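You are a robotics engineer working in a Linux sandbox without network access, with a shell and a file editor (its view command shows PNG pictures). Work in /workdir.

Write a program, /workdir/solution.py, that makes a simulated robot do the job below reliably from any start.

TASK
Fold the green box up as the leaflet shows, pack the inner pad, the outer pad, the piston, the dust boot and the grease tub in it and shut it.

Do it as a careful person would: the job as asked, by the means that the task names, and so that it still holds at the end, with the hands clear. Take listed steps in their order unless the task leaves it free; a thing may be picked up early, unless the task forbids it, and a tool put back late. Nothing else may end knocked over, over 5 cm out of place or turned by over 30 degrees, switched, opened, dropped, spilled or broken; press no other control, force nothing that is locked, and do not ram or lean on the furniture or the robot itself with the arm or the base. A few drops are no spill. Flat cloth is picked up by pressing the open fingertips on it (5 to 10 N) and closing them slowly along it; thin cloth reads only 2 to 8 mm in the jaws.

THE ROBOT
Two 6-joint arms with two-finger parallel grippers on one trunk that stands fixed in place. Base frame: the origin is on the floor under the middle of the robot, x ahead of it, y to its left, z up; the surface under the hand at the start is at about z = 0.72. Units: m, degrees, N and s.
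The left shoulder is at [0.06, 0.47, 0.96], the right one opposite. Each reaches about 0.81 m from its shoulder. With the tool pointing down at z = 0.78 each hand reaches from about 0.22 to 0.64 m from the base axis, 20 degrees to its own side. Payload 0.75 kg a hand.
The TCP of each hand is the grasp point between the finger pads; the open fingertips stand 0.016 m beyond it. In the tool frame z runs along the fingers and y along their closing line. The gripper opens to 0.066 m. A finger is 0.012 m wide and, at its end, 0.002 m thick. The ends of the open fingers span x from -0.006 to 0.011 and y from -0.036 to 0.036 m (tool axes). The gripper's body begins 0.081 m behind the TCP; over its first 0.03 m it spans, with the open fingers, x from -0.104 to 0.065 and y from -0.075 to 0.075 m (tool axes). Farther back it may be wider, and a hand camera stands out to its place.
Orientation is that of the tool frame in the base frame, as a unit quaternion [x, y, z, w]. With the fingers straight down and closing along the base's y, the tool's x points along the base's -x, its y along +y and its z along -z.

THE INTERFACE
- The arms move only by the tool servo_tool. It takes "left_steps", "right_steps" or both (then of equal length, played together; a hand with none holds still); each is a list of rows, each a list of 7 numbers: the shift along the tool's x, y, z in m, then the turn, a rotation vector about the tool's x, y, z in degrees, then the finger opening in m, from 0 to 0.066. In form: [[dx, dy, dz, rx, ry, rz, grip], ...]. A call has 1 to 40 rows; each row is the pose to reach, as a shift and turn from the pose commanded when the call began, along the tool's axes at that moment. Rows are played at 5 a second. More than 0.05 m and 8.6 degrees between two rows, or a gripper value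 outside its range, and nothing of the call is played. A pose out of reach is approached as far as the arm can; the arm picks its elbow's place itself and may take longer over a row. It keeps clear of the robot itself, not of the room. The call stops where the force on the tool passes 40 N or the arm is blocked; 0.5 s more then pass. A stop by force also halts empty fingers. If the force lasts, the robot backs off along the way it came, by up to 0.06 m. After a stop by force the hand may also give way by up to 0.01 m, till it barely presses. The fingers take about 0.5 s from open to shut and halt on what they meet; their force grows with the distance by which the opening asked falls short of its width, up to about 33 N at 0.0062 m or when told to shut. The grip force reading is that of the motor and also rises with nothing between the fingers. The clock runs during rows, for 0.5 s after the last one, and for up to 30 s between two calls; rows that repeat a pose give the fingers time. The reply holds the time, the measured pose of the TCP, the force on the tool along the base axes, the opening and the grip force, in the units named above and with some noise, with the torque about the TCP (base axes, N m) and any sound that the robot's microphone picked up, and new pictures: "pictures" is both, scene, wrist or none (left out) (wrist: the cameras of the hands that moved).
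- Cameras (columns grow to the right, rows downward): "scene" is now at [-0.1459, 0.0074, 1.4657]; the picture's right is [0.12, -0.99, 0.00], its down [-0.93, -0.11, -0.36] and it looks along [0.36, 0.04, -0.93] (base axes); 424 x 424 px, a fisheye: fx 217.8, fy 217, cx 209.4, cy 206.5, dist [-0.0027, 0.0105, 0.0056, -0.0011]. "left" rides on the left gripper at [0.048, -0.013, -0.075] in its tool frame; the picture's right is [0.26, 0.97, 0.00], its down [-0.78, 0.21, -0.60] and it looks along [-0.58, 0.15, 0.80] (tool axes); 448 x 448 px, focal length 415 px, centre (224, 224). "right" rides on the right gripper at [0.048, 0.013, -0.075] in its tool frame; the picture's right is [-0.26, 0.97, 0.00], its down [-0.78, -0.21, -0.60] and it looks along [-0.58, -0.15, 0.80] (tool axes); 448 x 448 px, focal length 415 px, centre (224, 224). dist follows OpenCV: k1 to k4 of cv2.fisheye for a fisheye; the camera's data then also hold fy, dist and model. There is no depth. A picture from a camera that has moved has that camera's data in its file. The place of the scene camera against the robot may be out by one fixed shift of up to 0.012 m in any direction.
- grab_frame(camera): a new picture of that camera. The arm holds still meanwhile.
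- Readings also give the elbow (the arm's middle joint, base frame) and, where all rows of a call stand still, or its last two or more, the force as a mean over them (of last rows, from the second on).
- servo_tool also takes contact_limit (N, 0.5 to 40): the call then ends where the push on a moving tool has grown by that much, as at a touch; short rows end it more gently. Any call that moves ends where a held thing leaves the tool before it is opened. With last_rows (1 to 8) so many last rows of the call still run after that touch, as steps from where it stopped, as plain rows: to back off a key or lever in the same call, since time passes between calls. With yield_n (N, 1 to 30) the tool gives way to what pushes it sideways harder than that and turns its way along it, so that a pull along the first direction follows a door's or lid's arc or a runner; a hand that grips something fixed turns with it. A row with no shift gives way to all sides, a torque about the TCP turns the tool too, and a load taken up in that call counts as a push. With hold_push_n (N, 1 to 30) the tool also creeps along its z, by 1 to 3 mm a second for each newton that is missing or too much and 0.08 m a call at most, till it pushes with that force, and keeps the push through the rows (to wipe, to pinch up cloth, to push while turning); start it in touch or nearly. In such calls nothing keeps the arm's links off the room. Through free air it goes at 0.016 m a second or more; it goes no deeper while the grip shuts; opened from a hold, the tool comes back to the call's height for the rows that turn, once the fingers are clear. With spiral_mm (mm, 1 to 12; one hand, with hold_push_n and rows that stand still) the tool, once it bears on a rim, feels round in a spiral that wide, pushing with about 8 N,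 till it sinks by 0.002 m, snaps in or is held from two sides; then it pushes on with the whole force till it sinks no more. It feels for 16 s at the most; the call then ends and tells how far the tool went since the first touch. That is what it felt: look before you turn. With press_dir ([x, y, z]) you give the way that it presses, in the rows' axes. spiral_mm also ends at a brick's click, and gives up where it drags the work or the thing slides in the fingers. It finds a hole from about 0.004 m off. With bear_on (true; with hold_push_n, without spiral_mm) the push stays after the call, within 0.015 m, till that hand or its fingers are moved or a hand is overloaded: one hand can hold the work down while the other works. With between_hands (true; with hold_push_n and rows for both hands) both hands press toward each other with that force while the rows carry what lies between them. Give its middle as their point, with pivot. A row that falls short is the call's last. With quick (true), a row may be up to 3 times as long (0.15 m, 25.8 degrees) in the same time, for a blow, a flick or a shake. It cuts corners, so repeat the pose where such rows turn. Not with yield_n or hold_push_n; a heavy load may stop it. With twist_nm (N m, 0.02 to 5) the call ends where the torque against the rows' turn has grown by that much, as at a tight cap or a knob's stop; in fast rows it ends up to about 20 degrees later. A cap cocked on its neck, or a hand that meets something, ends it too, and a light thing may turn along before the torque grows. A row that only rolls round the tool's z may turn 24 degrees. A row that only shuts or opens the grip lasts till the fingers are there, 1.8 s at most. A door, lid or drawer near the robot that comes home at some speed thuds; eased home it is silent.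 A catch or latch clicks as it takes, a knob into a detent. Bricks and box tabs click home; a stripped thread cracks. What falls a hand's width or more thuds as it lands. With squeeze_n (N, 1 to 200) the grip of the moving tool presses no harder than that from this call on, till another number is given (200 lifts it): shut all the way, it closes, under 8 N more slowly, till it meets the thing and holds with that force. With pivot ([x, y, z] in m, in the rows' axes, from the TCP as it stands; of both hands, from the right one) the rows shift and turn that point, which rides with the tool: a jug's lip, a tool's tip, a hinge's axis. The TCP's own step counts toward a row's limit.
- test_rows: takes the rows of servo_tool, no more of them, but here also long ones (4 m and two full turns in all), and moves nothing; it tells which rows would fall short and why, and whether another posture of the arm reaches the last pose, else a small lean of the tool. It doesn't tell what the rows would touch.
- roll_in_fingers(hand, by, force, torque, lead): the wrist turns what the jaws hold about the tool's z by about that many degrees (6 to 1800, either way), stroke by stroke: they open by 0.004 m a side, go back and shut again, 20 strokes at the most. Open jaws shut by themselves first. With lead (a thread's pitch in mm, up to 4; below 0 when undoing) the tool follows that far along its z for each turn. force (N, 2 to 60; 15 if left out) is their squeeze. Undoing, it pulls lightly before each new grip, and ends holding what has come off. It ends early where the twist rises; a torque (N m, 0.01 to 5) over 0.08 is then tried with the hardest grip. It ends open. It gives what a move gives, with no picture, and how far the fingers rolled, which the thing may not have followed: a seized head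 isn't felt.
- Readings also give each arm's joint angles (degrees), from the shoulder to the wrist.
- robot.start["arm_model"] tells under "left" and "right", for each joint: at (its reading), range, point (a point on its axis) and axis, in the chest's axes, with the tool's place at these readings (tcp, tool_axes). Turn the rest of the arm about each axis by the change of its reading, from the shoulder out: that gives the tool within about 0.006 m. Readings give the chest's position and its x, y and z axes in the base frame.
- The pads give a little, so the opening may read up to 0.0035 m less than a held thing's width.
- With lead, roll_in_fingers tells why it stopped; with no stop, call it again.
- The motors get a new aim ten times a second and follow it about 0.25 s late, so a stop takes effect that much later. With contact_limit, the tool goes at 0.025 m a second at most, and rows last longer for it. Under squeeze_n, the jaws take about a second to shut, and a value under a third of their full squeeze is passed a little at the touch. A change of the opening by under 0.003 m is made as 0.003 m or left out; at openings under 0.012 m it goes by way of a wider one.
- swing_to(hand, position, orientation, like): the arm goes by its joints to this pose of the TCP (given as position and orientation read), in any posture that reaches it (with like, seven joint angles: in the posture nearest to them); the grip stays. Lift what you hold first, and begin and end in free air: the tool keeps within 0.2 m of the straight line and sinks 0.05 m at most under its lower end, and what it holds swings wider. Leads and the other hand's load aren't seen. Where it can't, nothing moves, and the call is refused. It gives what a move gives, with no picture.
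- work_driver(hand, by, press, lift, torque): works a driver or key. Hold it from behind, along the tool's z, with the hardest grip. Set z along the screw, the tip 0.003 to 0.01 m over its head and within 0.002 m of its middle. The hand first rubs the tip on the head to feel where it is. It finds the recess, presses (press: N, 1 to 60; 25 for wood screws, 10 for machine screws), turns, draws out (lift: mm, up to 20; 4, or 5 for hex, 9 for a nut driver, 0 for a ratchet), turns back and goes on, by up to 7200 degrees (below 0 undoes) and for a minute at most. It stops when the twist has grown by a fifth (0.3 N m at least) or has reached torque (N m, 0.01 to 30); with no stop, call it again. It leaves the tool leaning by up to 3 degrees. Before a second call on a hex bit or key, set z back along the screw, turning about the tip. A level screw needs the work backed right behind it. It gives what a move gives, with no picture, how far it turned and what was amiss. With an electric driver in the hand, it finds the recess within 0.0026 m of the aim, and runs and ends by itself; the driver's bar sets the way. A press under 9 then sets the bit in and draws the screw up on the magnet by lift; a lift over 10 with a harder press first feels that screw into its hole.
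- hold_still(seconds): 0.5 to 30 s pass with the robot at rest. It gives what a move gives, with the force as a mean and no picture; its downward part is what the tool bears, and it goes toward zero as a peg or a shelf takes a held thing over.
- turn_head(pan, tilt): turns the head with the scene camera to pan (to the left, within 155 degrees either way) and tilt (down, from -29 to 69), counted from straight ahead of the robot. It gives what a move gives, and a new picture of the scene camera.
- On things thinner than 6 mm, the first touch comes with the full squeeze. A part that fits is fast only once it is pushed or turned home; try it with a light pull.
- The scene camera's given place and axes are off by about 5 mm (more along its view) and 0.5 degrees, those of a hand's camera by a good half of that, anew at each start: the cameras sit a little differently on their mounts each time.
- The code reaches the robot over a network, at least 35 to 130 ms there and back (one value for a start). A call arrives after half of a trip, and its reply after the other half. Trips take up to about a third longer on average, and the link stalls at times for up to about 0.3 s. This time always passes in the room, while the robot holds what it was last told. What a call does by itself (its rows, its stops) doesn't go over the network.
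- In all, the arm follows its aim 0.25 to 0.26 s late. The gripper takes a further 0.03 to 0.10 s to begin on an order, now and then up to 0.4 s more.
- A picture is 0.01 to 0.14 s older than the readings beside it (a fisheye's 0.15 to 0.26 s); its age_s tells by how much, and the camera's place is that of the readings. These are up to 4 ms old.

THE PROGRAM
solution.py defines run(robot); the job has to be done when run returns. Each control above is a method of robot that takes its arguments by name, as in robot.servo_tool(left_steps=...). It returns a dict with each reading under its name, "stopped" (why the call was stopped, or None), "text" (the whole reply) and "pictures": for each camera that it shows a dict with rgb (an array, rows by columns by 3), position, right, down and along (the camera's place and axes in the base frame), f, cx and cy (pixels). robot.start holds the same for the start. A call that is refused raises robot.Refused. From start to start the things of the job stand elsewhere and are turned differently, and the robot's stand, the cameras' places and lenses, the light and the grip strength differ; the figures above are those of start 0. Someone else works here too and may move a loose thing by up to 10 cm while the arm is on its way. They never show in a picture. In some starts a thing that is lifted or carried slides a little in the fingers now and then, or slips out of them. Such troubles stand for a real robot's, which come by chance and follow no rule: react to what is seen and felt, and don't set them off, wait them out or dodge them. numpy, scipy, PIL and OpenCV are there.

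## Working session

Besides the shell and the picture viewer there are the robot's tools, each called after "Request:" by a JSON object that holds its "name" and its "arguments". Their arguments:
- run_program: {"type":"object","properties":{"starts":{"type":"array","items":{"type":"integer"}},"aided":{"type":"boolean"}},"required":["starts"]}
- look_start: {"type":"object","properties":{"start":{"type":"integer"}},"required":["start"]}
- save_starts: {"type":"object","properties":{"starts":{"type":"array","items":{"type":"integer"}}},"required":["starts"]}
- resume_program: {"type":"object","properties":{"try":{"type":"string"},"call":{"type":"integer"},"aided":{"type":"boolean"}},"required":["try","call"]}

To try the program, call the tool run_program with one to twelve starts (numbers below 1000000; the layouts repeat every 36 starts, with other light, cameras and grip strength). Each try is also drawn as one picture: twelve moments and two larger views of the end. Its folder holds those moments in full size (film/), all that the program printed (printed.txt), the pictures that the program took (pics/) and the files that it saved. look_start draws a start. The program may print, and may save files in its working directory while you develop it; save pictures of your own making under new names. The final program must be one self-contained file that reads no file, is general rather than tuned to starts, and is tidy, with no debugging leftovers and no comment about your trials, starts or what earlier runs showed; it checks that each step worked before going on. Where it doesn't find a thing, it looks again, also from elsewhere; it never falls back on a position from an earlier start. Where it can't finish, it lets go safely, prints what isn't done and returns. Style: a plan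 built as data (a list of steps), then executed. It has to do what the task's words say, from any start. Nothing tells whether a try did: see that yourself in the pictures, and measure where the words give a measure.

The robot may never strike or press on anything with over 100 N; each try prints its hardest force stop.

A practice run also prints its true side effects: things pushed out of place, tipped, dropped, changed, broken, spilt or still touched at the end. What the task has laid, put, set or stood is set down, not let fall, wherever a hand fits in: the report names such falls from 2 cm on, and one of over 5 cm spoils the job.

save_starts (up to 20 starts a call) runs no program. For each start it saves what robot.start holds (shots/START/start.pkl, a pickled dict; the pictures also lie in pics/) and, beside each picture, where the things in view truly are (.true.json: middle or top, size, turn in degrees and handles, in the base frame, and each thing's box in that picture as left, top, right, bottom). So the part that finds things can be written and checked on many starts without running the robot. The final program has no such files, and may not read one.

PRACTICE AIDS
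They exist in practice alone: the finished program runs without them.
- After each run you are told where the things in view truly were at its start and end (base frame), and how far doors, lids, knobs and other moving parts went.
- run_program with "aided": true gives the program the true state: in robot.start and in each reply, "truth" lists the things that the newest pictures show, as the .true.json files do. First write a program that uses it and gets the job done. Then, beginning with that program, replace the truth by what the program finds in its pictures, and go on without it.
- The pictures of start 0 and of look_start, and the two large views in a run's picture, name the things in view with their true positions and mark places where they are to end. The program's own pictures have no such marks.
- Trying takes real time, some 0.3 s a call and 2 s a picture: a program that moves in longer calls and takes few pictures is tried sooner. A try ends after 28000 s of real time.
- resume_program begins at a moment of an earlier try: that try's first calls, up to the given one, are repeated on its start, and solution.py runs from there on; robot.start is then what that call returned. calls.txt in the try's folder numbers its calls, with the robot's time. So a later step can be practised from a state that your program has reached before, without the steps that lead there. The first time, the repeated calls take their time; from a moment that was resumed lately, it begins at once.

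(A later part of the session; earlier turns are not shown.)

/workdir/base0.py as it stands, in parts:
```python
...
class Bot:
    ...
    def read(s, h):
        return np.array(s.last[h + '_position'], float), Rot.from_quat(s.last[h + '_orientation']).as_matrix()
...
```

```bash
cd /workdir && cat src/k_shift.py && grep -n -B14 -A6 "does not get to its place" runs/073_start6/out.txt runs/073_start16/out.txt | cut -c1-190 | sed 's/^runs.073_//'
```

```text
# ---------------------------------------------------------------- holding and shifting the box with shut fingertips

def leaning(hand, point, leans=(0, 12, 22, 32), rolls=range(0, 360, 45), away=None):
    """Ways to point the tool down at a point, leaning toward its shoulder or another way, as (cost, z, y)."""
    away = unit((SHOULDER[hand] - point) * (1, 1, 0)) if away is None else away
    for lean in leans:
        R = turn(np.cross(EZ, away), lean)
        for roll in rolls:
            yield lean / 30, R @ -EZ, R @ turn(EZ, roll) @ away


SLIDE_SPOTS = {'left': (('lid', .18), ('back', .1), ('floor', .04)), 'right': (('inner', -.15), ('front', -.1), ('floor', -.04), ('floor', -.01), ('floor', .02))}


def slide_once(room, goal, press):
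    """Slides the box toward a pose, with a fingertip of each hand on it. Tells whether the hands found a way to."""
    rig, start, spots, axes = room.rig, room.box, {}, {}
    flat = [name for name, T in panel_frames(room.angles).items() if T[2, 2] > .999]
    path = [(blend(start, goal, s), height) for s, height in ((0, .07), (0, CARD), (.5, CARD), (1, CARD), (1, .07))]
    for hand in HANDS:
        room.park(hand)
    for hand in ('right', 'left'):
        options = []
        for k, (panel, y) in enumerate(SLIDE_SPOTS[hand]):
            for x in (0, .05, -.05) if panel in flat else ():
                for cost, z, closing in leaning(hand, apply(path[2][0], (x, y, CARD))):
                    stroke = [Way(tool_pose(apply(box, (x, y, height)), z, closing), 0., -EZ * press, box=box) for box, height in path]
                    options.append((cost + .4 * k + abs(x) * 4, stroke))
        stroke = room.choose(hand, options, flat)[1]
        if stroke is None:
            print('no way to slide', hand)  # DEV
            return False
        room.travel(hand, stroke[0].pose, 0.)
        spots[hand], axes[hand] = apply(inv(start) @ stroke[1].pose, TIP), stroke[0].pose[:3, :3]
    confirm(room)
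    pull = {h: .5 * press * unit(apply(goal, spot) - apply(start, spot) + 1e-6) for h, spot in spots.items()}

    def go(rows):
        """Each row is the share of the way, the fingertips' height, and how far they press down and pull along."""
        tracks = {}
        for hand, R in axes.items():
            joints = [rig.arm[hand].goal]
            for s, height, _, _ in rows:
                joints.append(rig.arm[hand].joints(frame(R, apply(blend(start, goal, s), spots[hand]) + EZ * height - R @ TIP), joints[-1]))
            tracks[hand] = rig.track(hand, joints[1:], 0., [pull[hand] * along - EZ * press * down for _, _, down, along in rows])
        return rig.send(tracks)

    count = int(max(np.linalg.norm(apply(goal, p) - apply(start, p)) for p in spots.values()) / .01) + 2
    slid = go([(0, height, 0, 0) for height in (.045, .02, .01, .005, 0)] + [(0, 0, 1, 0)] * 2 + [(s, 0, 1, 1) for s in np.linspace(0, 1, count)])
    for _ in range(3):
        misses = {h: (apply(arm.aim, TIP) - apply(arm.pose, TIP)) * (1, 1, 0) for h, arm in rig.arm.items()}
        print('slide', {h: (m[:2] * 1000).round().tolist() for h, m in misses.items()})  # DEV
        if not slid or max(map(np.linalg.norm, misses.values())) < .002:
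            break
        for hand, miss in misses.items():
            pull[hand] += 600 * miss * min(1, .008 / (np.linalg.norm(miss) + 1e-9))
        slid = go([(1, 0, 1, 1)] * 2)
    room.box = min((blend(start, goal, s) for s in np.linspace(0, 1, 41)),
                   key=lambda box: sum(np.linalg.norm(apply(box, spots[h]) - apply(arm.pose, TIP)) for h, arm in rig.arm.items()))
    if not (slid and go([(1, 0, 1, 0), (1, 0, .4, 0), (1, .01, 0, 0), (1, .035, 0, 0), (1, .07, 0, 0)])):
        for hand in HANDS:
            back_off(room, hand)
    return True


def slide(room, stage, within):
    """Brings the box to a stage if it is not within reach of that, and measures where it has got to."""
    goal = room.stages[stage]
    for limit, press in ((within, 10.5), (.005, 9), (.008, 9), (.012, 7.5)):
        if gap_between(room.box, goal) < limit or not slide_once(room, goal, press):
            return
        room.park('right')
        inspect(room, 'left', near=('lid',) if stage == 'wings' else ('floor',))
    if gap_between(room.box, goal) > .02:
        raise Trouble('the box does not get to its place')


def finger_end(depth):
    """The corners of the last stretch of the finger at +y, from its tip."""
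    return np.array([(x, y, -up) for up in (0, depth) for x in (-.0049 - .364 * up, .0046 + .25 * up) for y in (.1 * up, .002 + .425 * up)])


def hold_options(room, hand, spots, away, force=17., backing=False, lean=24):
    """Ways to press a flat panel down at one of some spots, with the tool leaning away from the other hand's work.
    With backing, the spot is the foot of a side wall, and the fingers stand where they keep that wall from leaning in."""
    options, away = [], room.box[:3, :3] @ unit(away)
    for k, spot in enumerate(spots):
        point = apply(room.box, (*spot, CARD))
        for cost, z, y in leaning(hand, point, (lean, lean + 7, lean - 7, lean + 14), range(0, 360, 90 if backing else 45), away):
            down = over = tool_pose(point, z, y)
            if backing:
                outward = np.sign(spot[0]) * room.box[:3, 0]
                shut = np.vstack([finger_end(.046 / -z[2]) * (1, s, 1) for s in (1, -1)])
                down = frame(p=-outward * (shut @ down[:3, :3].T @ outward).max()) @ down
                over = frame(p=-outward * .018) @ down
            options.append((.3 * k + abs(cost - lean / 30) + .6 * abs(np.dot(down[:3, 0], away)),
                            [Way(raised(over, .07), 0.), Way(raised(over, .025), 0.), Way(raised(down, .008), 0., step=.012), Way(down, 0., step=.004),
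                             Way(down, 0., -EZ * force, wait=1)]))
    return options


def hold(room, hand, options, held, jobs):
    """Presses the box down in that one of some ways which leaves the other hand most room for its jobs."""
    room.park(OTHER[hand])
    cost, stroke = room.pair(hand, options, held, jobs)
    if stroke is None:
        raise Trouble('no way for both hands')
    print('pair cost %.2f' % cost, hand, stroke[0].pose[:3, 2].round(2))  # DEV
    room.travel(hand, stroke[0].pose, 0.)
    confirm(room)
    room.rig.follow(hand, stroke[1:])


def let_go(room, hand):
    """Ends a hold."""
    arm = room.rig.arm[hand]
    room.park(OTHER[hand])
    room.rig.follow(hand, [Way(arm.aim, arm.grip), Way(raised(arm.aim, .01), arm.grip, step=.006), Way(raised(arm.aim, .07), arm.grip)])
    room.park(hand)


def back_off(room, hand):
    """Takes a hand that is still low up out of its work."""
    arm = room.rig.arm[hand]
    height = apply(arm.pose, TIP)[2] - TABLE
    if height < .065:
        opening = min(WIDE, arm.width + .012) if arm.grip + .001 < arm.width else arm.grip
        room.rig.follow(hand, [Way(arm.aim, opening, wait=3), Way(raised(arm.aim, .08 - height), opening, step=.012)], squeeze_n=200)


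start6/out.txt-37-head 0.83 234 234 0.96 2
start6/out.txt-38-slide {'left': [0.0, -3.0], 'right': [-1.0, -2.0]}
start6/out.txt-39-slide {'left': [1.0, -3.0], 'right': [-1.0, -2.0]}
start6/out.txt-40-slide {'left': [1.0, -2.0], 'right': [-1.0, -2.0]}
start6/out.txt-41-123  fit 163 0.86 moved 15 -1 -6.7 err -0 -1 0.2  | 
start6/out.txt-42-125  fit 151 0.77 moved 2 1 -0.1 err 2 -1 0.2  | 
start6/out.txt-43-head 0.81 212 212 0.93 2
start6/out.txt-44-slide {'left': [1.0, -0.0], 'right': [-3.0, -1.0]}
start6/out.txt-45-slide {'left': [2.0, 0.0], 'right': [-3.0, -1.0]}
start6/out.txt-46-slide {'left': [3.0, 0.0], 'right': [-3.0, -1.0]}
start6/out.txt-47-137  fit 158 0.88 moved 12 -0 -4.7 err 0 -2 0.1  | 
start6/out.txt-48-head 0.8 214 213 0.96 2
start6/out.txt-49-slide {'left': [-0.0, -2.0], 'right': [-0.0, 1.0]}
start6/out.txt-50-146  fit 155 0.90 moved 11 -0 -4.0 err 1 -2 0.0  | 
start6/out.txt:51:fold the right side up: the box does not get to its place
start6/out.txt-52-head 0.93 293 294 0.96 1
start6/out.txt-53-150  fit 160 0.90 moved 1 2 0.1 err 1 0 0.2  | 
start6/out.txt-54-== 4 fold the right side up | call 150 t 276
start6/out.txt-55-head 0.8 205 205 0.93 1
start6/out.txt-56-slide {'left': [-1.0, -2.0], 'right': [-1.0, 0.0]}
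start6/out.txt-57-slide {'left': [0.0, -2.0], 'right': [-1.0, 1.0]}
--
start16/out.txt-45-slide {'left': [0.0, 1.0], 'right': [5.0, 2.0]}
start16/out.txt-46-slide {'left': [0.0, 1.0], 'right': [2.0, 2.0]}
start16/out.txt-47-140  fit 203 0.92 moved 29 -3 8.5 err -3 -1 -0.2  | 
start16/out.txt-48-142  fit 163 0.89 moved 2 3 -0.1 err -1 2 -0.3  | 
start16/out.txt-49-head 0.85 206 206 0.92 5
start16/out.txt-50-slide {'left': [4.0, -2.0], 'right': [4.0, -1.0]}
start16/out.txt-51-slide {'left': [5.0, -2.0], 'right': [5.0, -1.0]}
start16/out.txt-52-slide {'left': [3.0, -1.0], 'right': [2.0, 1.0]}
start16/out.txt-53-154  fit 179 0.90 moved 16 -1 5.4 err -3 -1 -0.1  | 
start16/out.txt-54-head 0.82 178 178 0.89 5
start16/out.txt-55-slide {'left': [2.0, -2.0], 'right': [4.0, -0.0]}
start16/out.txt-56-slide {'left': [2.0, -2.0], 'right': [4.0, -0.0]}
start16/out.txt-57-slide {'left': [2.0, -2.0], 'right': [2.0, 1.0]}
start16/out.txt-58-166  fit 177 0.90 moved 14 0 4.5 err -2 -1 -0.3  | 
start16/out.txt:59:fold the right side up: the box does not get to its place
start16/out.txt-60-head 0.92 268 268 0.95 4
start16/out.txt-61-170  fit 168 0.88 moved 1 2 -0.2 err -2 0 -0.4  | 
start16/out.txt-62-== 4 fold the right side up | call 170 t 318
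start16/out.txt-63-head 0.8 175 174 0.90 5
start16/out.txt-64-slide {'left': [2.0, -2.0], 'right': [2.0, 1.0]}
start16/out.txt-65-slide {'left': [2.0, -2.0], 'right': [3.0, 1.0]}
```

```bash
cd /workdir && for s in 6 16; do echo "--- $s"; grep -E "^==|fit .* moved|no way to slide|does not get|stopped" runs/073_start$s/out.txt | awk '/^== 4/{f=1} f' | cut -c1-60 | grep -v "moved -\?[0-3] -\?[0-3] -\?0" | head -48; done; sed -n 1,12p runs/073_start6/out.txt | cut -c1-200; sed -n 1,12p runs/073_start16/out.txt | cut -c1-200
```

```text
--- 6
== 4 fold the right side up | call 97 t 172
109  fit 203 0.89 moved 25 -5 -11.4 err 0 -1 0.1  | 
123  fit 163 0.86 moved 15 -1 -6.7 err -0 -1 0.2  | 
137  fit 158 0.88 moved 12 -0 -4.7 err 0 -2 0.1  | 
146  fit 155 0.90 moved 11 -0 -4.0 err 1 -2 0.0  | 
fold the right side up: the box does not get to its place
== 4 fold the right side up | call 150 t 276
161  fit 152 0.86 moved 4 -2 -2.3 err 0 -1 0.0  | 
185  fit 141 0.87 moved -3 4 2.4 err 2 1 0.3 sideR 6(6) | 
200  fit 123 0.91 moved -5 2 2.8 err 2 -0 0.4 sideR 89(88) f
== 5 fold the left side up | call 204 t 382
215  fit 148 0.91 moved -2 5 0.3 err 0 -0 0.0 bearR -60(-19)
== 6 fold the left back ear in | call 261 t 492
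== 7 fold the left front ear in | call 277 t 533
285  fit 270 0.93 moved 1 -2 -1.0 err 1 -1 0.1 bearR -51(-19
302  fit 146 0.86 moved 4 1 -0.3 err 5 -0 -0.3 fearL -36(-36
== 8 stand the left side upright | call 312 t 609
== 9 fold the right back ear in | call 329 t 643
340  fit 222 0.72 moved 9 -4 -1.8 err -0 -2 0.3  | 
349  fit 207 0.69 moved 4 3 -0.7 err 1 -0 0.3  | 
363  fit 218 0.69 moved -2 -1 -1.1 err 0 -1 0.2  | 
== 10 fold the right front ear in | call 381 t 750
387  fit 161 0.82 moved 5 -1 0.4 err 5 0 0.5 fearR -19(-19) 
== 11 stand the right side upright | call 398 t 787
== 12 fold the front wall up and roll the inner wall over | 
stopped: stopped in row 39 (right hand): the held thing left
== 13 fold the left lid wing up | call 452 t 914
463  fit 154 0.96 moved -14 22 -1.4 err -2 0 -0.4  | 
stopped: stopped in row 2 (left hand): the force on the tool
509  fit 177 0.86 moved 0 -2 -1.1 err 1 -0 -0.1 wingL 90(91)
== 14 fold the right lid wing up | call 514 t 1038
528  fit 67 0.97 moved 2 5 1.8 err 2 1 -0.2 wingR 12(10) | s
540  fit 156 0.83 moved 2 1 1.6 err 1 0 0.3 wingR 94(95) | 
== 15 fold the lid flap up | call 545 t 1108
556  fit 198 0.90 moved 6 -2 1.0 err 1 0 0.0  | bearR 93(88)
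568  fit 190 0.95 moved 2 4 0.5 err 2 3 0.2  | 
593  fit 163 0.89 moved -5 -3 -1.9 err 3 -1 0.2 flap 61(61) 
== 16 pack the inner pad | call 598 t 1218
609  fit 104 0.85 moved 8 -10 -0.9 err 2 -2 0.0  | 
--- 16
== 4 fold the right side up | call 114 t 212
126  fit 196 0.90 moved 37 3 12.7 err -2 -1 -0.1  | 
140  fit 203 0.92 moved 29 -3 8.5 err -3 -1 -0.2  | 
154  fit 179 0.90 moved 16 -1 5.4 err -3 -1 -0.1  | 
166  fit 177 0.90 moved 14 0 4.5 err -2 -1 -0.3  | 
fold the right side up: the box does not get to its place
== 4 fold the right side up | call 170 t 318
182  fit 171 0.89 moved 11 -1 3.8 err -2 -1 -0.1  | 
194  fit 170 0.89 moved 12 -1 3.0 err -2 -1 -0.1  | 
206  fit 166 0.88 moved 8 -1 1.9 err -2 -1 -0.1  | 
221  fit 125 0.93 moved -6 3 2.9 err -2 1 0.2 sideR 4(5) | 
233  fit 128 0.96 moved -4 3 2.4 err -2 2 0.1 sideR 92(91) f
== 5 fold the left side up | call 237 t 446
248  fit 151 0.93 moved 3 2 1.7 err -1 0 0.0 bearR -50(-34)?
276  fit 149 0.93 moved 2 4 -0.3 err -2 3 -0.2 sideL 10(10) 
290  fit 201 0.91 moved 5 -3 -2.0 err -3 1 -0.2 sideL 89(89)
== 6 fold the left back ear in | call 295 t 570
306  fit 241 0.94 moved 4 2 -0.2 err 1 0 0.0 bearR -47(-34)?
== 7 fold the left front ear in | call 335 t 657
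346  fit 93 0.85 moved 3 -2 -1.0 err -1 -1 -1.3 fearL 87(87)
== 8 stand the left side upright | call 351 t 696
356  fit 207 0.83 moved -1 5 1.6 err -3 6 0.3 sideL 78(77) b
== 9 fold the right back ear in | call 369 t 732
380  fit 262 0.78 moved 21 -7 0.4 err 0 -3 0.1 bearR -35(-99
== 10 fold the right front ear in | call 411 t 819
== 11 stand the right side upright | call 428 t 856
== 12 fold the front wall up and roll the inner wall over | 
462  fit 138 0.87 moved 6 -2 -0.3 err -1 2 0.1 front 1(-0) |
479  fit 158 0.71 moved 7 2 0.3 err 1 5 0.1 front 91(90) | 
481  fit 43 0.88 moved 1 -10 -0.4 err 3 -5 -0.3 front 97(90)
484  fit 64 0.72 moved 26 -3 -0.2 err 27 3 -0.1 front 87(90)
486  fit 85 0.79 moved -26 2 0.7 err 0 5 0.6 front 88(90) | 
== 13 fold the left lid wing up | call 490 t 997
stopped: stopped in row 22 (left hand): the force on the too
501  fit 142 0.95 moved -5 11 -0.4 err -2 1 -0.2  | 
513  fit 152 0.90 moved -0 6 0.2 err 0 2 -0.0  | 
526  fit 137 0.91 moved 5 1 -0.1 err 2 2 0.1 wingL 11(11) | 
539  fit 180 0.87 moved -0 -6 -1.1 err -2 -1 -0.1 wingL 91(9
== 14 fold the right lid wing up | call 543 t 1117
548  fit 63 0.97 moved 0 5 -0.3 err -1 3 -0.5 wingR 0(1) | 
557  fit 24 0.89 moved -1 -0 1.7 err -6 -2 -1.4 wingR 60(12)
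560  fit 78 0.94 moved 4 8 3.1 err -0 6 -0.0 wingR 12(12) | 
== 15 fold the lid flap up | call 579 t 1186
622  fit 161 0.88 moved -5 -3 -2.0 err -3 -0 -0.3 flap 62(63
== 0 find the blank | call 0 t 0
calibration ['l', 'l', 'l', 'r', 'r', 'r'] [0.7 0.8 0.6 1.4 1.2 0.5]
== 1 find the parts | call 23 t 42
parts {'inner pad': ([0.458, -0.153], 0.92), 'outer pad': ([0.671, -0.179], 0.83), 'piston': ([0.267, -0.125], 0.99), 'dust boot': ([0.469, -0.239], 0.95), 'grease tub': ([0.333, -0.197], 0.99)} 13
== 2 find room for the work | call 38 t 69
stage side [0.36 0.11] cost 5.6
stage ears [0.417 0.06 ] cost 4.5
stage front [0.32 0.06] cost 4.5
stage wings [ 0.397 -0.095] cost 4.5
stage lid [ 0.34 -0.01] cost 4.5
== 3 clear the parts out of the way | call 39 t 94
grease tub right cost 0.08 z [ 0.  0. -1.] [ 0.333 -0.197] -> [ 0.328 -0.236] 0
== 0 find the blank | call 0 t 0
calibration ['l', 'l', 'l', 'r', 'r', 'r'] [0.4 0.6 0.4 0.7 0.6 0.9]
== 1 find the parts | call 22 t 37
parts {'inner pad': ([0.329, -0.075], 0.94), 'outer pad': ([0.553, -0.136], 0.82), 'piston': ([0.263, -0.083], 0.96), 'dust boot': ([0.463, -0.081], 0.93), 'grease tub': ([0.565, -0.029], 0.89)} 13
== 2 find room for the work | call 38 t 65
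stage side [0.36 0.11] cost 4.5
stage ears [0.417 0.06 ] cost 4.5
stage front [0.32 0.06] cost 4.5
stage wings [ 0.397 -0.095] cost 4.5
stage lid [ 0.34 -0.01] cost 4.5
== 3 clear the parts out of the way | call 39 t 87
piston right cost 0.64 z [ 0.  0. -1.] [ 0.263 -0.083] -> [ 0.532 -0.236] 0
```

```bash
cd /workdir && python3 - <<'E'
import glob,re
for d in sorted(glob.glob('runs/07[23]_start*')):
    L=open(d+'/out.txt').read().split('\n'); out=[]; sl=False
    for l in L:
        if l.startswith('== '): out.append('|'+l.split()[1]+':') if False else None; cur=l.split()[1]
        if l.startswith('slide'): sl=True
        m=re.search(r'fit \d+ [\d.]+ moved (-?\d+) (-?\d+) (-?[\d.]+)',l)
        if m and sl:
            out.append(f'{cur}:({m[1]},{m[2]},{float(m[3]):.0f})'); sl=False
    print(d[5:],' '.join(out)[:260])
E
```

```text
072_start1 8:(3,0,0) 8:(4,-2,1) 9:(2,2,1) 13:(12,0,-1) 13:(0,-2,-1) 17:(-8,11,-0) 17:(-0,5,-0) 20:(11,-9,-0) 20:(1,1,-0)
072_start11 8:(10,-2,-4) 8:(5,0,-2) 8:(4,-1,-2) 9:(2,0,1) 13:(11,-1,-2) 13:(1,1,-1) 16:(-0,-1,-1) 17:(-7,18,-0) 17:(2,2,0) 19:(5,-2,1) 19:(0,3,1) 20:(12,-7,-1) 20:(4,-2,0)
072_start12 8:(24,2,7) 8:(16,1,5) 8:(13,-1,3) 8:(4,-0,2) 9:(-0,2,1) 13:(13,-5,-0) 13:(-1,2,-0) 17:(4,-2,0) 17:(-5,19,0) 17:(4,0,1) 19:(5,-2,1) 19:(3,-0,1) 20:(10,-10,-1) 20:(2,3,-0)
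072_start13 8:(9,2,1) 8:(-1,-0,0) 9:(2,3,2) 9:(2,-0,1) 12:(-4,-2,1) 12:(-0,-1,0) 13:(16,-4,-1) 13:(5,-1,-1) 13:(3,-1,-0) 17:(-9,16,1) 17:(1,1,1) 19:(4,-2,1) 19:(-0,2,0) 20:(12,-9,0) 20:(-0,-0,-0)
072_start15 
072_start16 8:(36,2,11) 8:(22,-3,7) 8:(16,-1,5) 8:(12,-0,3) 9:(4,2,2) 9:(3,-0,1) 13:(17,-3,-0) 13:(0,-1,-0) 16:(0,-4,-1) 16:(-4,-3,-1) 16:(-1,-3,-2) 16:(-1,-3,-1) 16:(-1,-3,-2) 16:(-1,-1,-2) 16:(-1,-0,-2) 16:(-1,-3,-1)
072_start2 8:(0,-1,11) 8:(9,2,4) 8:(9,-2,2) 9:(-2,3,1) 9:(1,-1,-0) 13:(15,-4,-0) 13:(1,0,-0)
072_start21 8:(30,25,2) 8:(16,-1,6) 8:(14,1,4) 8:(6,-0,3) 9:(-3,3,2) 9:(2,-1,-0) 12:(1,1,1) 13:(13,-1,-2) 13:(1,1,-1) 17:(-8,18,0) 17:(-0,1,-0) 19:(4,1,2) 19:(4,-0,1) 20:(6,-4,0) 20:(1,0,-0)
072_start31 8:(-14,9,6) 8:(-0,0,1) 9:(-3,4,1) 9:(1,-2,0) 10:(0,-1,-1) 12:(-3,-1,1) 12:(3,-0,-1) 13:(10,-3,-1) 13:(2,-0,-1) 17:(-8,9,-1) 17:(-2,0,0) 20:(5,-5,-0) 20:(-1,1,-0)
072_start4 8:(17,7,3) 8:(6,1,1) 8:(1,-2,1) 9:(-2,5,1) 9:(3,-1,0) 10:(1,3,-1) 13:(15,-2,-0) 13:(0,-2,-0) 17:(-8,19,0) 17:(-0,1,-0) 20:(10,-9,-0) 20:(2,0,0)
072_start6 8:(21,-6,-12) 8:(12,-1,-5) 8:(7,-3,-3) 8:(3,-0,-1) 9:(-1,-3,-0) 9:(0,5,1) 11:(-1,-6,-1) 11:(0,-1,-0) 13:(6,-5,-2) 13:(3,-0,-1) 17:(-10,18,-1) 17:(1,2,0) 19:(5,-1,1) 19:(4,2,1) 20:(10,-13,-1) 20:(2,-3,-0)
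072_start8 8:(7,0,-4) 8:(6,-1,-2) 8:(2,3,-1) 9:(-3,1,0) 12:(-3,1,0) 13:(14,-5,-2) 13:(4,4,-2) 13:(1,-3,-0) 17:(-7,17,1) 17:(-0,0,0) 19:(3,-4,1) 19:(1,0,-0) 20:(11,-13,-1) 20:(2,-1,-0)
073_start15 4:(-11,5,-9) 4:(-1,2,-3) 4:(2,1,-0) 5:(-2,3,1) 9:(13,-3,-1) 9:(1,-0,-0) 13:(-7,15,0) 13:(3,-0,0) 16:(9,-13,-1) 16:(3,1,-0)
073_start16 4:(37,3,13) 4:(29,-3,8) 4:(16,-1,5) 4:(14,0,4) 4:(11,-1,4) 4:(12,-1,3) 4:(8,-1,2) 5:(3,2,2) 5:(2,-2,0) 6:(4,2,-0) 6:(-2,-2,0) 9:(21,-7,0) 9:(3,-1,-0) 13:(-5,11,-0) 13:(-0,6,0) 15:(3,-3,1) 15:(3,-2,0)
073_start18 4:(-8,5,-10) 4:(4,3,-3) 4:(4,-1,-1) 5:(-1,4,1) 5:(3,-3,-0) 6:(0,3,-0) 9:(7,-4,-2) 9:(2,-1,-1) 13:(-5,21,0) 13:(1,0,0) 16:(9,-7,0)
073_start19 4:(12,-1,4) 4:(10,-1,3) 4:(7,0,1) 5:(-3,1,1) 5:(-0,-2,-0) 8:(-1,-1,1) 9:(2,-3,-2) 9:(1,1,-1) 13:(-11,20,-1) 13:(1,0,0) 15:(2,-3,1)
073_start2 4:(1,1,11) 4:(8,1,3) 4:(6,-2,2) 5:(-3,1,2) 5:(-1,1,0) 9:(16,-4,-0) 9:(3,1,0) 11:(2,1,-0) 11:(1,0,-0)
073_start21 4:(28,25,2) 4:(13,1,5) 4:(10,-1,3) 4:(5,1,2) 5:(-4,3,1) 5:(1,-1,0) 8:(-0,2,1) 9:(11,2,-0) 9:(-1,1,-1) 13:(-6,22,1) 13:(1,3,-0) 15:(1,-2,0) 16:(3,-3,-1)
073_start22 4:(21,-3,7) 4:(15,0,4) 4:(12,-1,4) 4:(10,-1,3) 5:(-2,2,1) 5:(1,-0,-0) 7:(3,1,-1) 7:(-2,-1,-1) 9:(7,-4,0) 9:(-3,2,0) 13:(-12,17,-0) 13:(1,0,-0) 16:(11,-7,0) 16:(1,-2,0)
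073_start23 4:(6,1,-2) 4:(4,0,-1) 5:(2,2,1) 5:(-1,2,1) 8:(-2,1,0) 9:(11,2,-1) 9:(2,2,-1) 13:(-6,15,1) 13:(3,0,0) 15:(4,-1,1) 15:(2,0,1) 16:(11,-7,-0) 16:(0,1,-0)
073_start25 4:(-11,1,-5) 4:(-5,0,-2) 4:(-2,-2,-1) 5:(1,1,0) 9:(11,-4,0) 9:(-2,0,-0) 13:(-4,14,0) 13:(4,-0,0) 15:(3,-5,1) 15:(-0,3,0) 16:(8,-10,-0) 16:(0,-1,-0)
073_start27 4:(19,15,-1) 4:(2,2,-1) 5:(-2,4,1) 5:(2,-1,-0) 8:(-7,3,-0) 8:(-2,-0,-0) 9:(14,2,-4) 9:(5,-2,-3) 9:(6,3,-2) 9:(4,1,-1) 11:(-5,3,-1) 11:(-0,1,-0) 13:(-13,23,-1) 13:(0,1,-0) 15:(3,2,1) 15:(0,-1,0)
073_start29 4:(5,7,2) 4:(3,1,0) 5:(-0,2,1) 9:(11,-1,0) 9:(2,-1,0) 13:(-7,18,1) 13:(3,3,1) 16:(10,-4,-1) 16:(1,2,-0)
073_start6 4:(25,-5,-11) 4:(15,-1,-7) 4:(12,-0,-5) 4:(11,-0,-4) 4:(4,-2,-2) 4:(2,0,-1) 5:(-2,5,0) 5:(1,1,-0) 7:(1,-2,-1) 7:(-0,2,0) 9:(9,-4,-2) 9:(4,3,-1) 9:(-2,-1,-1) 13:(-14,22,-1) 13:(3,1,-0) 15:(6,-2,1) 15:(2,4,0) 16:(8,-10,-1)
```

```bash
cd /workdir && cat src/o_front.py
```

```text
# ---------------------------------------------------------------- raising the front wall and rolling the inner wall over
# The tool leans out over the front, so that its fingers are a ramp under the inner wall's edge.

RIDGE, INNER_HINGE, INNER_EDGE = -.1247, -.1315, -.1763
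FRONT_WALL = ('front', 'top', 'inner', 'floor', 'fearL', 'fearR')


def front_frames(front, top, inner):
    return panel_frames({'front': front, 'top': top, 'inner': inner})


def front_jaws(room, tip, tilt, lean, side, finger, width):
    """The tool's pose with its inner (1) or outer (-1) fingertip at a point of the box."""
    R = turn(EX, tilt)
    lowest = .0047 * abs(np.sin(np.radians(lean)))
    return room.box @ tool_pose(tip + R @ EZ * lowest, R @ turn(EY, lean) @ -EZ, side * R @ EY, side * finger, width)


def under_edge(along, shape, overlap, slope):
    """Where a fingertip is that carries the inner wall's edge on a face rising at this slope, or pushes the wall once that is steeper."""
    T = front_frames(*shape)['inner']
    steep = np.radians(max(slope, sum(shape)))
    return apply(T, (along, INNER_EDGE, 0)) + overlap * vec(0, np.cos(steep), -np.sin(steep))


def scoop_stroke(room, along, lean, side, tilt=36, goal=80):
    """The outer fingertip gets under the edge and swings the front wall up."""
    def at(tip, push=(0, 0), step=.025):
        return Way(front_jaws(room, tip, tilt, lean, side, -1, .03), .03, room.box[:3, :3] @ (0, *push), step)

    slope, (start, top, inner) = 84 - tilt, (room.angles.get(name, 0.) for name in ('front', 'top', 'inner'))
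    foot = under_edge(along, (start, top, inner), .013, slope)
    foot[2] = max(foot[2], .004)
    arc = [under_edge(along, (front, min(26, top + .5 * (front - start)), inner + min(6, .3 * (front - start))), .013, slope) for front in np.linspace(start + 5, goal, 9)]
    stroke = [at(foot + (0, -.025, .07)), at(foot + (0, -.025, .01)), at(foot - EY * .025, step=.005), at(foot, step=.006)]
    stroke += [at(tip, (2, 1), .012) for tip in arc]
    rest = under_edge(along, (set_of(goal) - 8, top, inner), .005, slope)
    return stroke + [at(tip, step=.02) for tip in arc[-2:3:-1]] + [at(rest), at(rest + (0, -.025, .01)), at(rest + (0, -.03, .05))]


def roll_stroke(room, along, lean, side):
    """The inner fingertip stands the front wall up, wipes the inner wall over and down until its tabs meet the floor,
    and lands on the floor before it. The outer finger backs the front wall."""
    def at(front, top, inner, reach, push, shift=(0, 0, 0), step=.01):
        angle = front + top + inner
        tilt = np.interp(angle, (170, 205, 240), (35, 8, -12))
        tip = under_edge(along, (front, top, inner), INNER_HINGE - INNER_EDGE - reach, 113 - tilt) + shift
        tip = tip - turn(EX, tilt)[:, 1] * np.interp(angle, (150, 200), (.002, 0))
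        width = np.clip(backed(tip, tilt, front) + np.interp(angle, (190, 215), (.008, 0)), .018, WIDE - .002)
        return Way(front_jaws(room, tip, tilt, lean, side, 1, width), width, room.box[:3, :3] @ (0, *push), step, wait=int(front > 85))

    front, top, inner = np.maximum([room.angles.get(name, 0.) for name in FRONT], (22, 0, 0))
    stroke = [at(front, top, inner, .025, (0, 0), shift, .025) for shift in ((0, -.05, .04), (0, -.025, 0))]
    stroke += [at(max(front, angle), top + more, inner + more, .02, (more * .5, 0)) for angle, more in ((0, 0), (50, 2), (66, 4), (80, 5), (89, 7))]
    stroke += [at(90, max(top + 7, shape[0]), max(inner + 7, shape[1]), reach, push) for *shape, reach, push in (
        (42, 15, .022, (5, -3)), (62, 17, .025, (3, -6)), (82, 20, .028, (1, -8)), (96, 26, .031, (2, -7)), (98, 40, .035, (3, -5)),
        (98, 52, .04, (4, -3)), (98, 59, .047, (4, -3)))]
    return stroke


def backed(tip, tilt, front):
    """The opening at which the outer finger touches the front wall, with the inner fingertip at a point."""
    _, closing, up = turn(EX, tilt).T
    wall = front_frames(front, 0, 0)['front']
    corner = apply(wall, (tip[0], RIDGE, 0)) - tip
    by_tip = -np.dot(corner, wall[:3, 2]) / np.dot(closing, wall[:3, 2])
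    return max(by_tip, -np.dot(corner, closing) - .1 * np.dot(corner, up)) if np.dot(corner, up) > 0 else by_tip


def pinch_way(room, along, lean, side):
    """The fingers squeeze the inner wall to the front wall; the inner one is a ramp that helps the tabs over the floor."""
    tip = vec(along, -.066, .004)
    width = backed(tip, -12, 90)
    return Way(front_jaws(room, tip, -12, lean, side, 1, width), 0., room.box[:3, :3] @ (0, 2, -3), .005, width, 5)


def seat_ways(room, along, lean, side):
    """The fingers rub the pinched double wall down: first from where they pinched it, then from higher up."""
    def at(tilt, height, push):
        return Way(front_jaws(room, vec(along, -.0733, height), tilt, lean, side, 0, 0), 0., -EZ * push, .005, .009, 4)

    return [at(-8, .008, 8), at(-4, .008, 16), at(-5, .008, 24), at(-3, .01, 0), at(4, .026, 0), at(4, .024, 12), at(-5, .02, 24)]


def front_options(stroke_of, room):
    return [(abs(lean) / 20 + abs(along) * 10, stroke_of(room, along, lean, side)) for along in (0, -.02, .02) for lean in LEANS[:7] for side in (1, -1)]


def rub_options(room, goal=50.):
    crease = room.box @ frame(p=(0, -.0034, 0)) @ crease_axes('top', 0)
    return [(abs(lean) / 8, rub_stroke(crease, .0482, crease_size('inner')[1], lean, side, goal)) for lean in LEANS[:5] for side in (1, -1)]


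def roll_options(room):
    return front_options(lambda *how: (roll_stroke(*how), [pinch_way(*how)], seat_ways(*how)), room)


def front_hold(room):
    jobs = [roll_options(room)] + ([front_options(scoop_stroke, room), rub_options(room)] if room.angles.get('front', 0) < 22 else [])
    return 'left', hold_options(room, 'left', [(0, .055), (0, .04)], EY, lean=34), ('floor',), [(options, FRONT_WALL) for options in jobs]


def lift_front(room, goal):
    """Takes the inner wall's edge off the table; the bend goes into the crease behind it."""
    play(room, 'right', room.best('right', rub_options(room, goal), FRONT_WALL, 'inner wall'))
    room.expect(front=0., top=12., inner=10.)


def raise_front(room):
    stroke = room.best('right', front_options(scoop_stroke, room), FRONT_WALL, 'front wall')
    room.travel('right', stroke[0].pose, stroke[0].grip)
    room.rig.follow('right', stroke[:2])
    room.rig.settle('right')
    room.rig.follow('right', stroke[2:])
    back_off(room, 'right')
    room.expect(front=33., top=12., inner=10.)


def seat_tabs(room, ways):
    """Rubs the double wall down until its tabs click into their slots, and lets go of it."""
    rig, arm = room.rig, room.rig.arm['right']
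    for squeeze in (14, 20, 9):
        if rig.clicks < 2:
            rig.follow('right', ways[:2], squeeze_n=7)
            rig.follow('right', ways[1:], squeeze_n=squeeze)
            sync(rig, room, 'seat', 'right')  # DEV
    free = raised(arm.aim, max(0, apply(arm.pose, TIP)[2] - apply(arm.aim, TIP)[2]))
    rig.follow('right', [Way(free, 0., wait=1), Way(free, .015, wait=3), Way(raised(free, .015), .02, step=.006)])
    rig.follow('right', [Way(raised(free, .03), .03), Way(raised(free, .08), .03)], squeeze_n=200)
    room.expect(front=89., top=80., inner=100.)


def pinch_walls(room, pinch):
    """Squeezes the double wall until its creases have given way. Tells whether the hand still has it."""
    rig, arm = room.rig, room.rig.arm['right']
    for attempt in range(3):
        if attempt:
            opening = arm.width + .006
            rig.follow('right', [Way(arm.aim, opening, wait=2), Way(pinch.pose, opening, -10 * EZ, .004, wait=3)])
        if not rig.follow('right', [pinch]):
            return False
        rig.wait(9)
        sync(rig, room, 'pinch', 'right')  # DEV
        if arm.width < .0135:
            break
    return True


def roll_over(room):
    """Rolls the inner wall over, pinches it, and seats it in the same grip."""
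    rig = room.rig
    (above, *roll), (pinch,), seat = room.best('right', roll_options(room), FRONT_WALL, 'inner wall')
    room.travel('right', above.pose, above.grip)
    rig.follow('right', roll, squeeze_n=200)
    sync(rig, room, 'roll', 'right')  # DEV
    if np.linalg.norm(apply(rig.arm['right'].pose, TIP) - apply(roll[-1].pose, TIP)) < .018 and pinch_walls(room, pinch):
        rig.follow('right', seat[:3], squeeze_n=14)
        sync(rig, room, 'rub', 'right')  # DEV
        seat_tabs(room, seat[3:])
    back_off(room, 'right')
    room.expect(front=89., top=80., inner=100.)


def seat_again(room):
    ways = room.best('right', front_options(seat_ways, room), FRONT_WALL, 'inner wall')[4:]
    room.travel('right', raised(ways[0].pose, .06), .03)
    room.rig.follow('right', [Way(ways[0].pose, .03)])
    room.rig.settle('right')
    seat_tabs(room, ways[:1] + ways)


def fold_front(room):
    """The left hand holds the floor, and the right one takes the front wall on from where it stands."""
    hold(room, *front_hold(room))
    goal, scooped, rolled = 50., False, False
    for _ in range(9):
        inspect(room, 'right', ('front',))
        front, top, inner = (room.angles[name] for name in FRONT)
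        if front > 78 and room.rig.clicks >= 2:
            room.angles.update(front=89.5, top=80., inner=100.)
            return let_go(room, 'left')
        if front > 78:
            seat_again(room)
        elif rolled:
            raise Trouble('the inner wall has sprung back')
        elif front > 22:
            roll_over(room)
            rolled = True
        elif under_edge(0, (front, top, inner), 0, 0)[2] > .005 and not scooped:
            raise_front(room)
            scooped = True
        else:
            lift_front(room, goal)
            goal, scooped = goal + 5, False
    raise Trouble('the tabs have not clicked')
```

```bash
cd /workdir && cat src/p_lid.py
```

```text
# ---------------------------------------------------------------- shutting the lid
# One hand takes the lid over with shut fingers. The other holds the tray down, and later steers the flap in.

LID_HINGE, FLAP_HINGE, FLAP_EDGE = .1247, .2678, .3072
LID = ('back', 'lid', 'flap', 'wingL', 'wingR')


def lid_point(along, distance, swing, kept=0.):
    """A point of the lid's outer face. The back wall takes the swing until it stands, apart from what the lid's crease has kept."""
    back = min(swing - kept, 90)
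    return apply(panel_frames({'back': back, 'lid': swing - back})['lid'], (along, LID_HINGE + distance, 0))


def swing_of(room):
    return room.angles.get('back', 0.) + room.angles.get('lid', 0.)


def shut_fingers(room, point, R, toward):
    """The tool's pose with the fingertips' foremost corner, in a direction, at a point of the box."""
    ends = np.vstack([finger_end(0) * (1, s, 1) for s in (1, -1)]) @ R.T
    foremost = ends[ends @ toward > (ends @ toward).max() - .001].mean(0)
    return room.box @ frame(R, point - foremost * (0, 1, 1) - R @ TIP)


def lid_finger(room, point, tilt, lean, side, toward, force, step=.012, wait=0):
    R = tool_pose(np.zeros(3), turn(EY, lean) @ turn(EX, -tilt) @ -EZ, side * EX)[:3, :3]
    return Way(shut_fingers(room, point, R, toward), 0., room.box[:3, :3] @ toward * force, step, wait=wait)


def hook_stroke(room, along, lean, side):
    """The fingertips press the flap upright from behind and carry the lid up by it, so that the lid then stays off the table."""
    def at(swing, flap, force, shift=(0, 0, 0), step=.012):
        T = panel_frames({'back': .75 * swing, 'lid': min(.33 * swing, 18), 'flap': flap})['flap']
        return lid_finger(room, apply(T, (along, FLAP_HINGE + .016, 0)) + shift, 50, lean, side, T[:3, 2], force, step)

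    start, free = max(0, swing_of(room)), room.angles['flap']
    stroke = [at(start, free, 0, (0, .04, .05), .025), at(start, free, 0, (0, .025, 0), .025), at(start, free, 2, step=.006), at(start, 85, 5, step=.004)]
    stroke += [at(swing, 92, np.interp(swing, (20, 60), (6, 3.5)), step=.008 if swing < 20 else .012) for swing in np.linspace(start + 3, 64, 11)]
    return stroke + [at(swing, free, 0, step=.02) for swing in (55, 42, 30)] + [at(20, free, 0, (0, .015, 0)), at(20, free, 0, (0, .045, 0), .025)]


def lid_way(room, how, swing, distance, force, step=.012, wait=0, shift=(0, 0, 0), kept=0.):
    along, lean, side = how
    point = lid_point(along, distance, swing, kept) + shift
    return lid_finger(room, point, np.interp(swing, (55, 110), (50, 28)), lean, side, turn(EX, max(swing, 60)) @ EZ, force, step, wait)


def swing_stroke(room, *how):
    """The fingers get behind the lid and take it over, drawing it outward a little, so that the back wall stands up first."""
    start, kept = np.clip(swing_of(room) - 10, 3, 118), max(0., room.angles.get('lid', 0.))

    def at(swing, **more):
        distance = np.interp(swing, (9, 55, 112, 122, 130, 143), (.124, .118, .128, .09, .05, .052))
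        force = np.interp(swing, (20, 60, 112, 130), (0, 1.5, 2, 4.5)) * (swing > start)
        return lid_way(room, how, swing, distance, force, kept=kept, **more)

    stroke = [at(start, step=.025, shift=(0, .06, .03)), at(start, step=.025, shift=(0, .045, 0)), at(start)]
    return stroke + [at(swing, wait=5 * (swing == 100)) for swing in (20, 30, 40, 50, 60, 70, 80, 90, 100, 112, 122, 130, 143) if swing > start + 3]


def home_stroke(room, *how):
    """Presses the lid down once its flap is in the tray."""
    home = lid_way(room, how, 180, .062, 15, .004, 4)
    return [lid_way(room, how, 165, .06, 0, .025, shift=(0, .01, .05)), lid_way(room, how, 172, .06, 10, .004), home, Way(raised(home.pose, .06), 0.)]


def steer_stroke(room, along, lean, side):
    """The fingers' upright side pushes the flap's edge in until it hangs over the tray. Then they lean out of the lid's way, and leave."""
    def at(y, z, slope, force=0., step=.025):
        R = tool_pose(np.zeros(3), turn(EY, lean) @ turn(EX, 17 - 3 * side + slope) @ -EZ, side * EX)[:3, :3]
        return Way(shut_fingers(room, vec(along, y, z), R, EY), 0., room.box[:3, :3] @ EY * force, step)

    return ([at(-.115, .1, 7), at(-.108, .072, 7), at(-.086, .069, 7, 0, .008), at(-.073, .062, 7, 4, .005), at(-.06, .057, 7, 5.5, .005)],
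            [at(-.0605, .057, 20, 5.5, .008)], [at(-.085, .06, 20, 0, .01), at(-.11, .11, 20)])


def ridge_stroke(room, along, lean, side):
    """Shut fingers press the front wall down, and lean out of the flap's way."""
    def at(shift, force=(0, 0, 0), step=.025):
        way = lid_finger(room, vec(along, -.0735, .052) + shift, -45, lean, side, -EZ, 0, step)
        way.force = room.box[:3, :3] @ force
        return way

    return [at((0, -.03, .06)), at((0, 0, .008)), at((0, 0, 0), step=.004), at((0, 0, 0), (0, 0, -17)), at((0, 0, 0), (0, 5, -18))]


LID_WAYS = [(abs(lean) / 15 + abs(along) * 10, (along, lean, side)) for along in (0, -.03) for lean in LEANS[:5] for side in (1, -1)]


def lid_options(stroke_of, room):
    return [(cost, stroke_of(room, *how)) for cost, how in LID_WAYS]


def lid_hold(room):
    jobs = [swing_stroke, hook_stroke] if swing_of(room) < 13 else [swing_stroke]
    return 'right', lid_options(ridge_stroke, room), FRONT_WALL, [(lid_options(stroke_of, room), LID) for stroke_of in jobs]


def do_lid_stroke(room, stroke_of):
    """Plays the best stroke of a kind with the left hand, and tells which one that was."""
    options = lid_options(stroke_of, room)
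    stroke = room.best('left', options, LID, 'lid')
    room.travel('left', stroke[0].pose, 0.)
    done = room.rig.follow('left', stroke[1:])
    sync(room.rig, room, stroke_of.__name__, 'left')  # DEV
    room.expect(back=room.angles['back'])
    if not done:
        raise Trouble('the lid does not follow the hand')
    return next(how for (_, how), (_, option) in zip(LID_WAYS, options) if option is stroke)


def tuck_flap_in(room, how):
    """The left hand has the lid half down. The right one leaves the front wall, and steers the flap in behind it."""
    rig, helper = room.rig, room.rig.arm['right']

    def lower(swing, force):
        way = lid_way(room, how, swing, .056, force, .004, 2)
        if not (rig.follow('left', [way]) and rig.press_home('left', way.force, 1.5, force + 6)):
            raise Trouble('the lid does not go down')
        sync(rig, room, 'lower', 'left')  # DEV

    rig.follow('right', [Way(helper.aim, 0.), Way(frame(p=room.box[:3, :3] @ (0, -.04, .015)) @ helper.aim, 0., step=.012)])
    lower(156, 4)
    room.expect(back=89., lid=67.)
    with suppress(Trouble):
        inspect(room, 'right', ('back',), near=('front',))
    if room.angles['back'] < 80 or not 145 < swing_of(room) < 166:
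        raise Trouble('the lid does not stand as it should')
    error = np.clip(swing_of(room) - 156, -4, 6)
    lower(157 - error, 4)
    room.angles.update(back=89., lid=68.)
    (above, near, *push), lean_out, leave = room.best('right', lid_options(steer_stroke, room), LID + FRONT_WALL, 'flap')
    room.travel('right', above.pose, 0.)
    rig.follow('right', [near])
    rig.settle('right')
    rig.follow('right', push)
    sync(rig, room, 'steer', 'right')  # DEV
    lower(163 - error, 8)
    rig.follow('right', lean_out)
    sync(rig, room, 'lean', 'right')  # DEV
    lower(169 - error, 11)
    rig.follow('right', leave)
    sync(rig, room, 'away', 'right')  # DEV
    rig.follow('left', home_stroke(room, *how)[1:])
    sync(rig, room, 'home', 'left')  # DEV


def shut_lid(room):
    """Takes the lid on from where it stands, until it is seen to be shut."""
    for _ in range(6):
        inspect(room, 'left', ('back',), near=('back', 'lid'))
        if room.angles['back'] > 80 and swing_of(room) > 175:
            return
        if swing_of(room) > 162:
            do_lid_stroke(room, home_stroke)
        else:
            if not room.rig.arm['right'].bearing:
                hold(room, *lid_hold(room))
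            if swing_of(room) < 13:
                do_lid_stroke(room, hook_stroke)
                room.expect(back=19., lid=4.)
                continue
            tuck_flap_in(room, do_lid_stroke(room, swing_stroke))
        room.expect(back=88., lid=92., flap=86.)
        room.park('right')
    raise Trouble('it does not stay shut')
```

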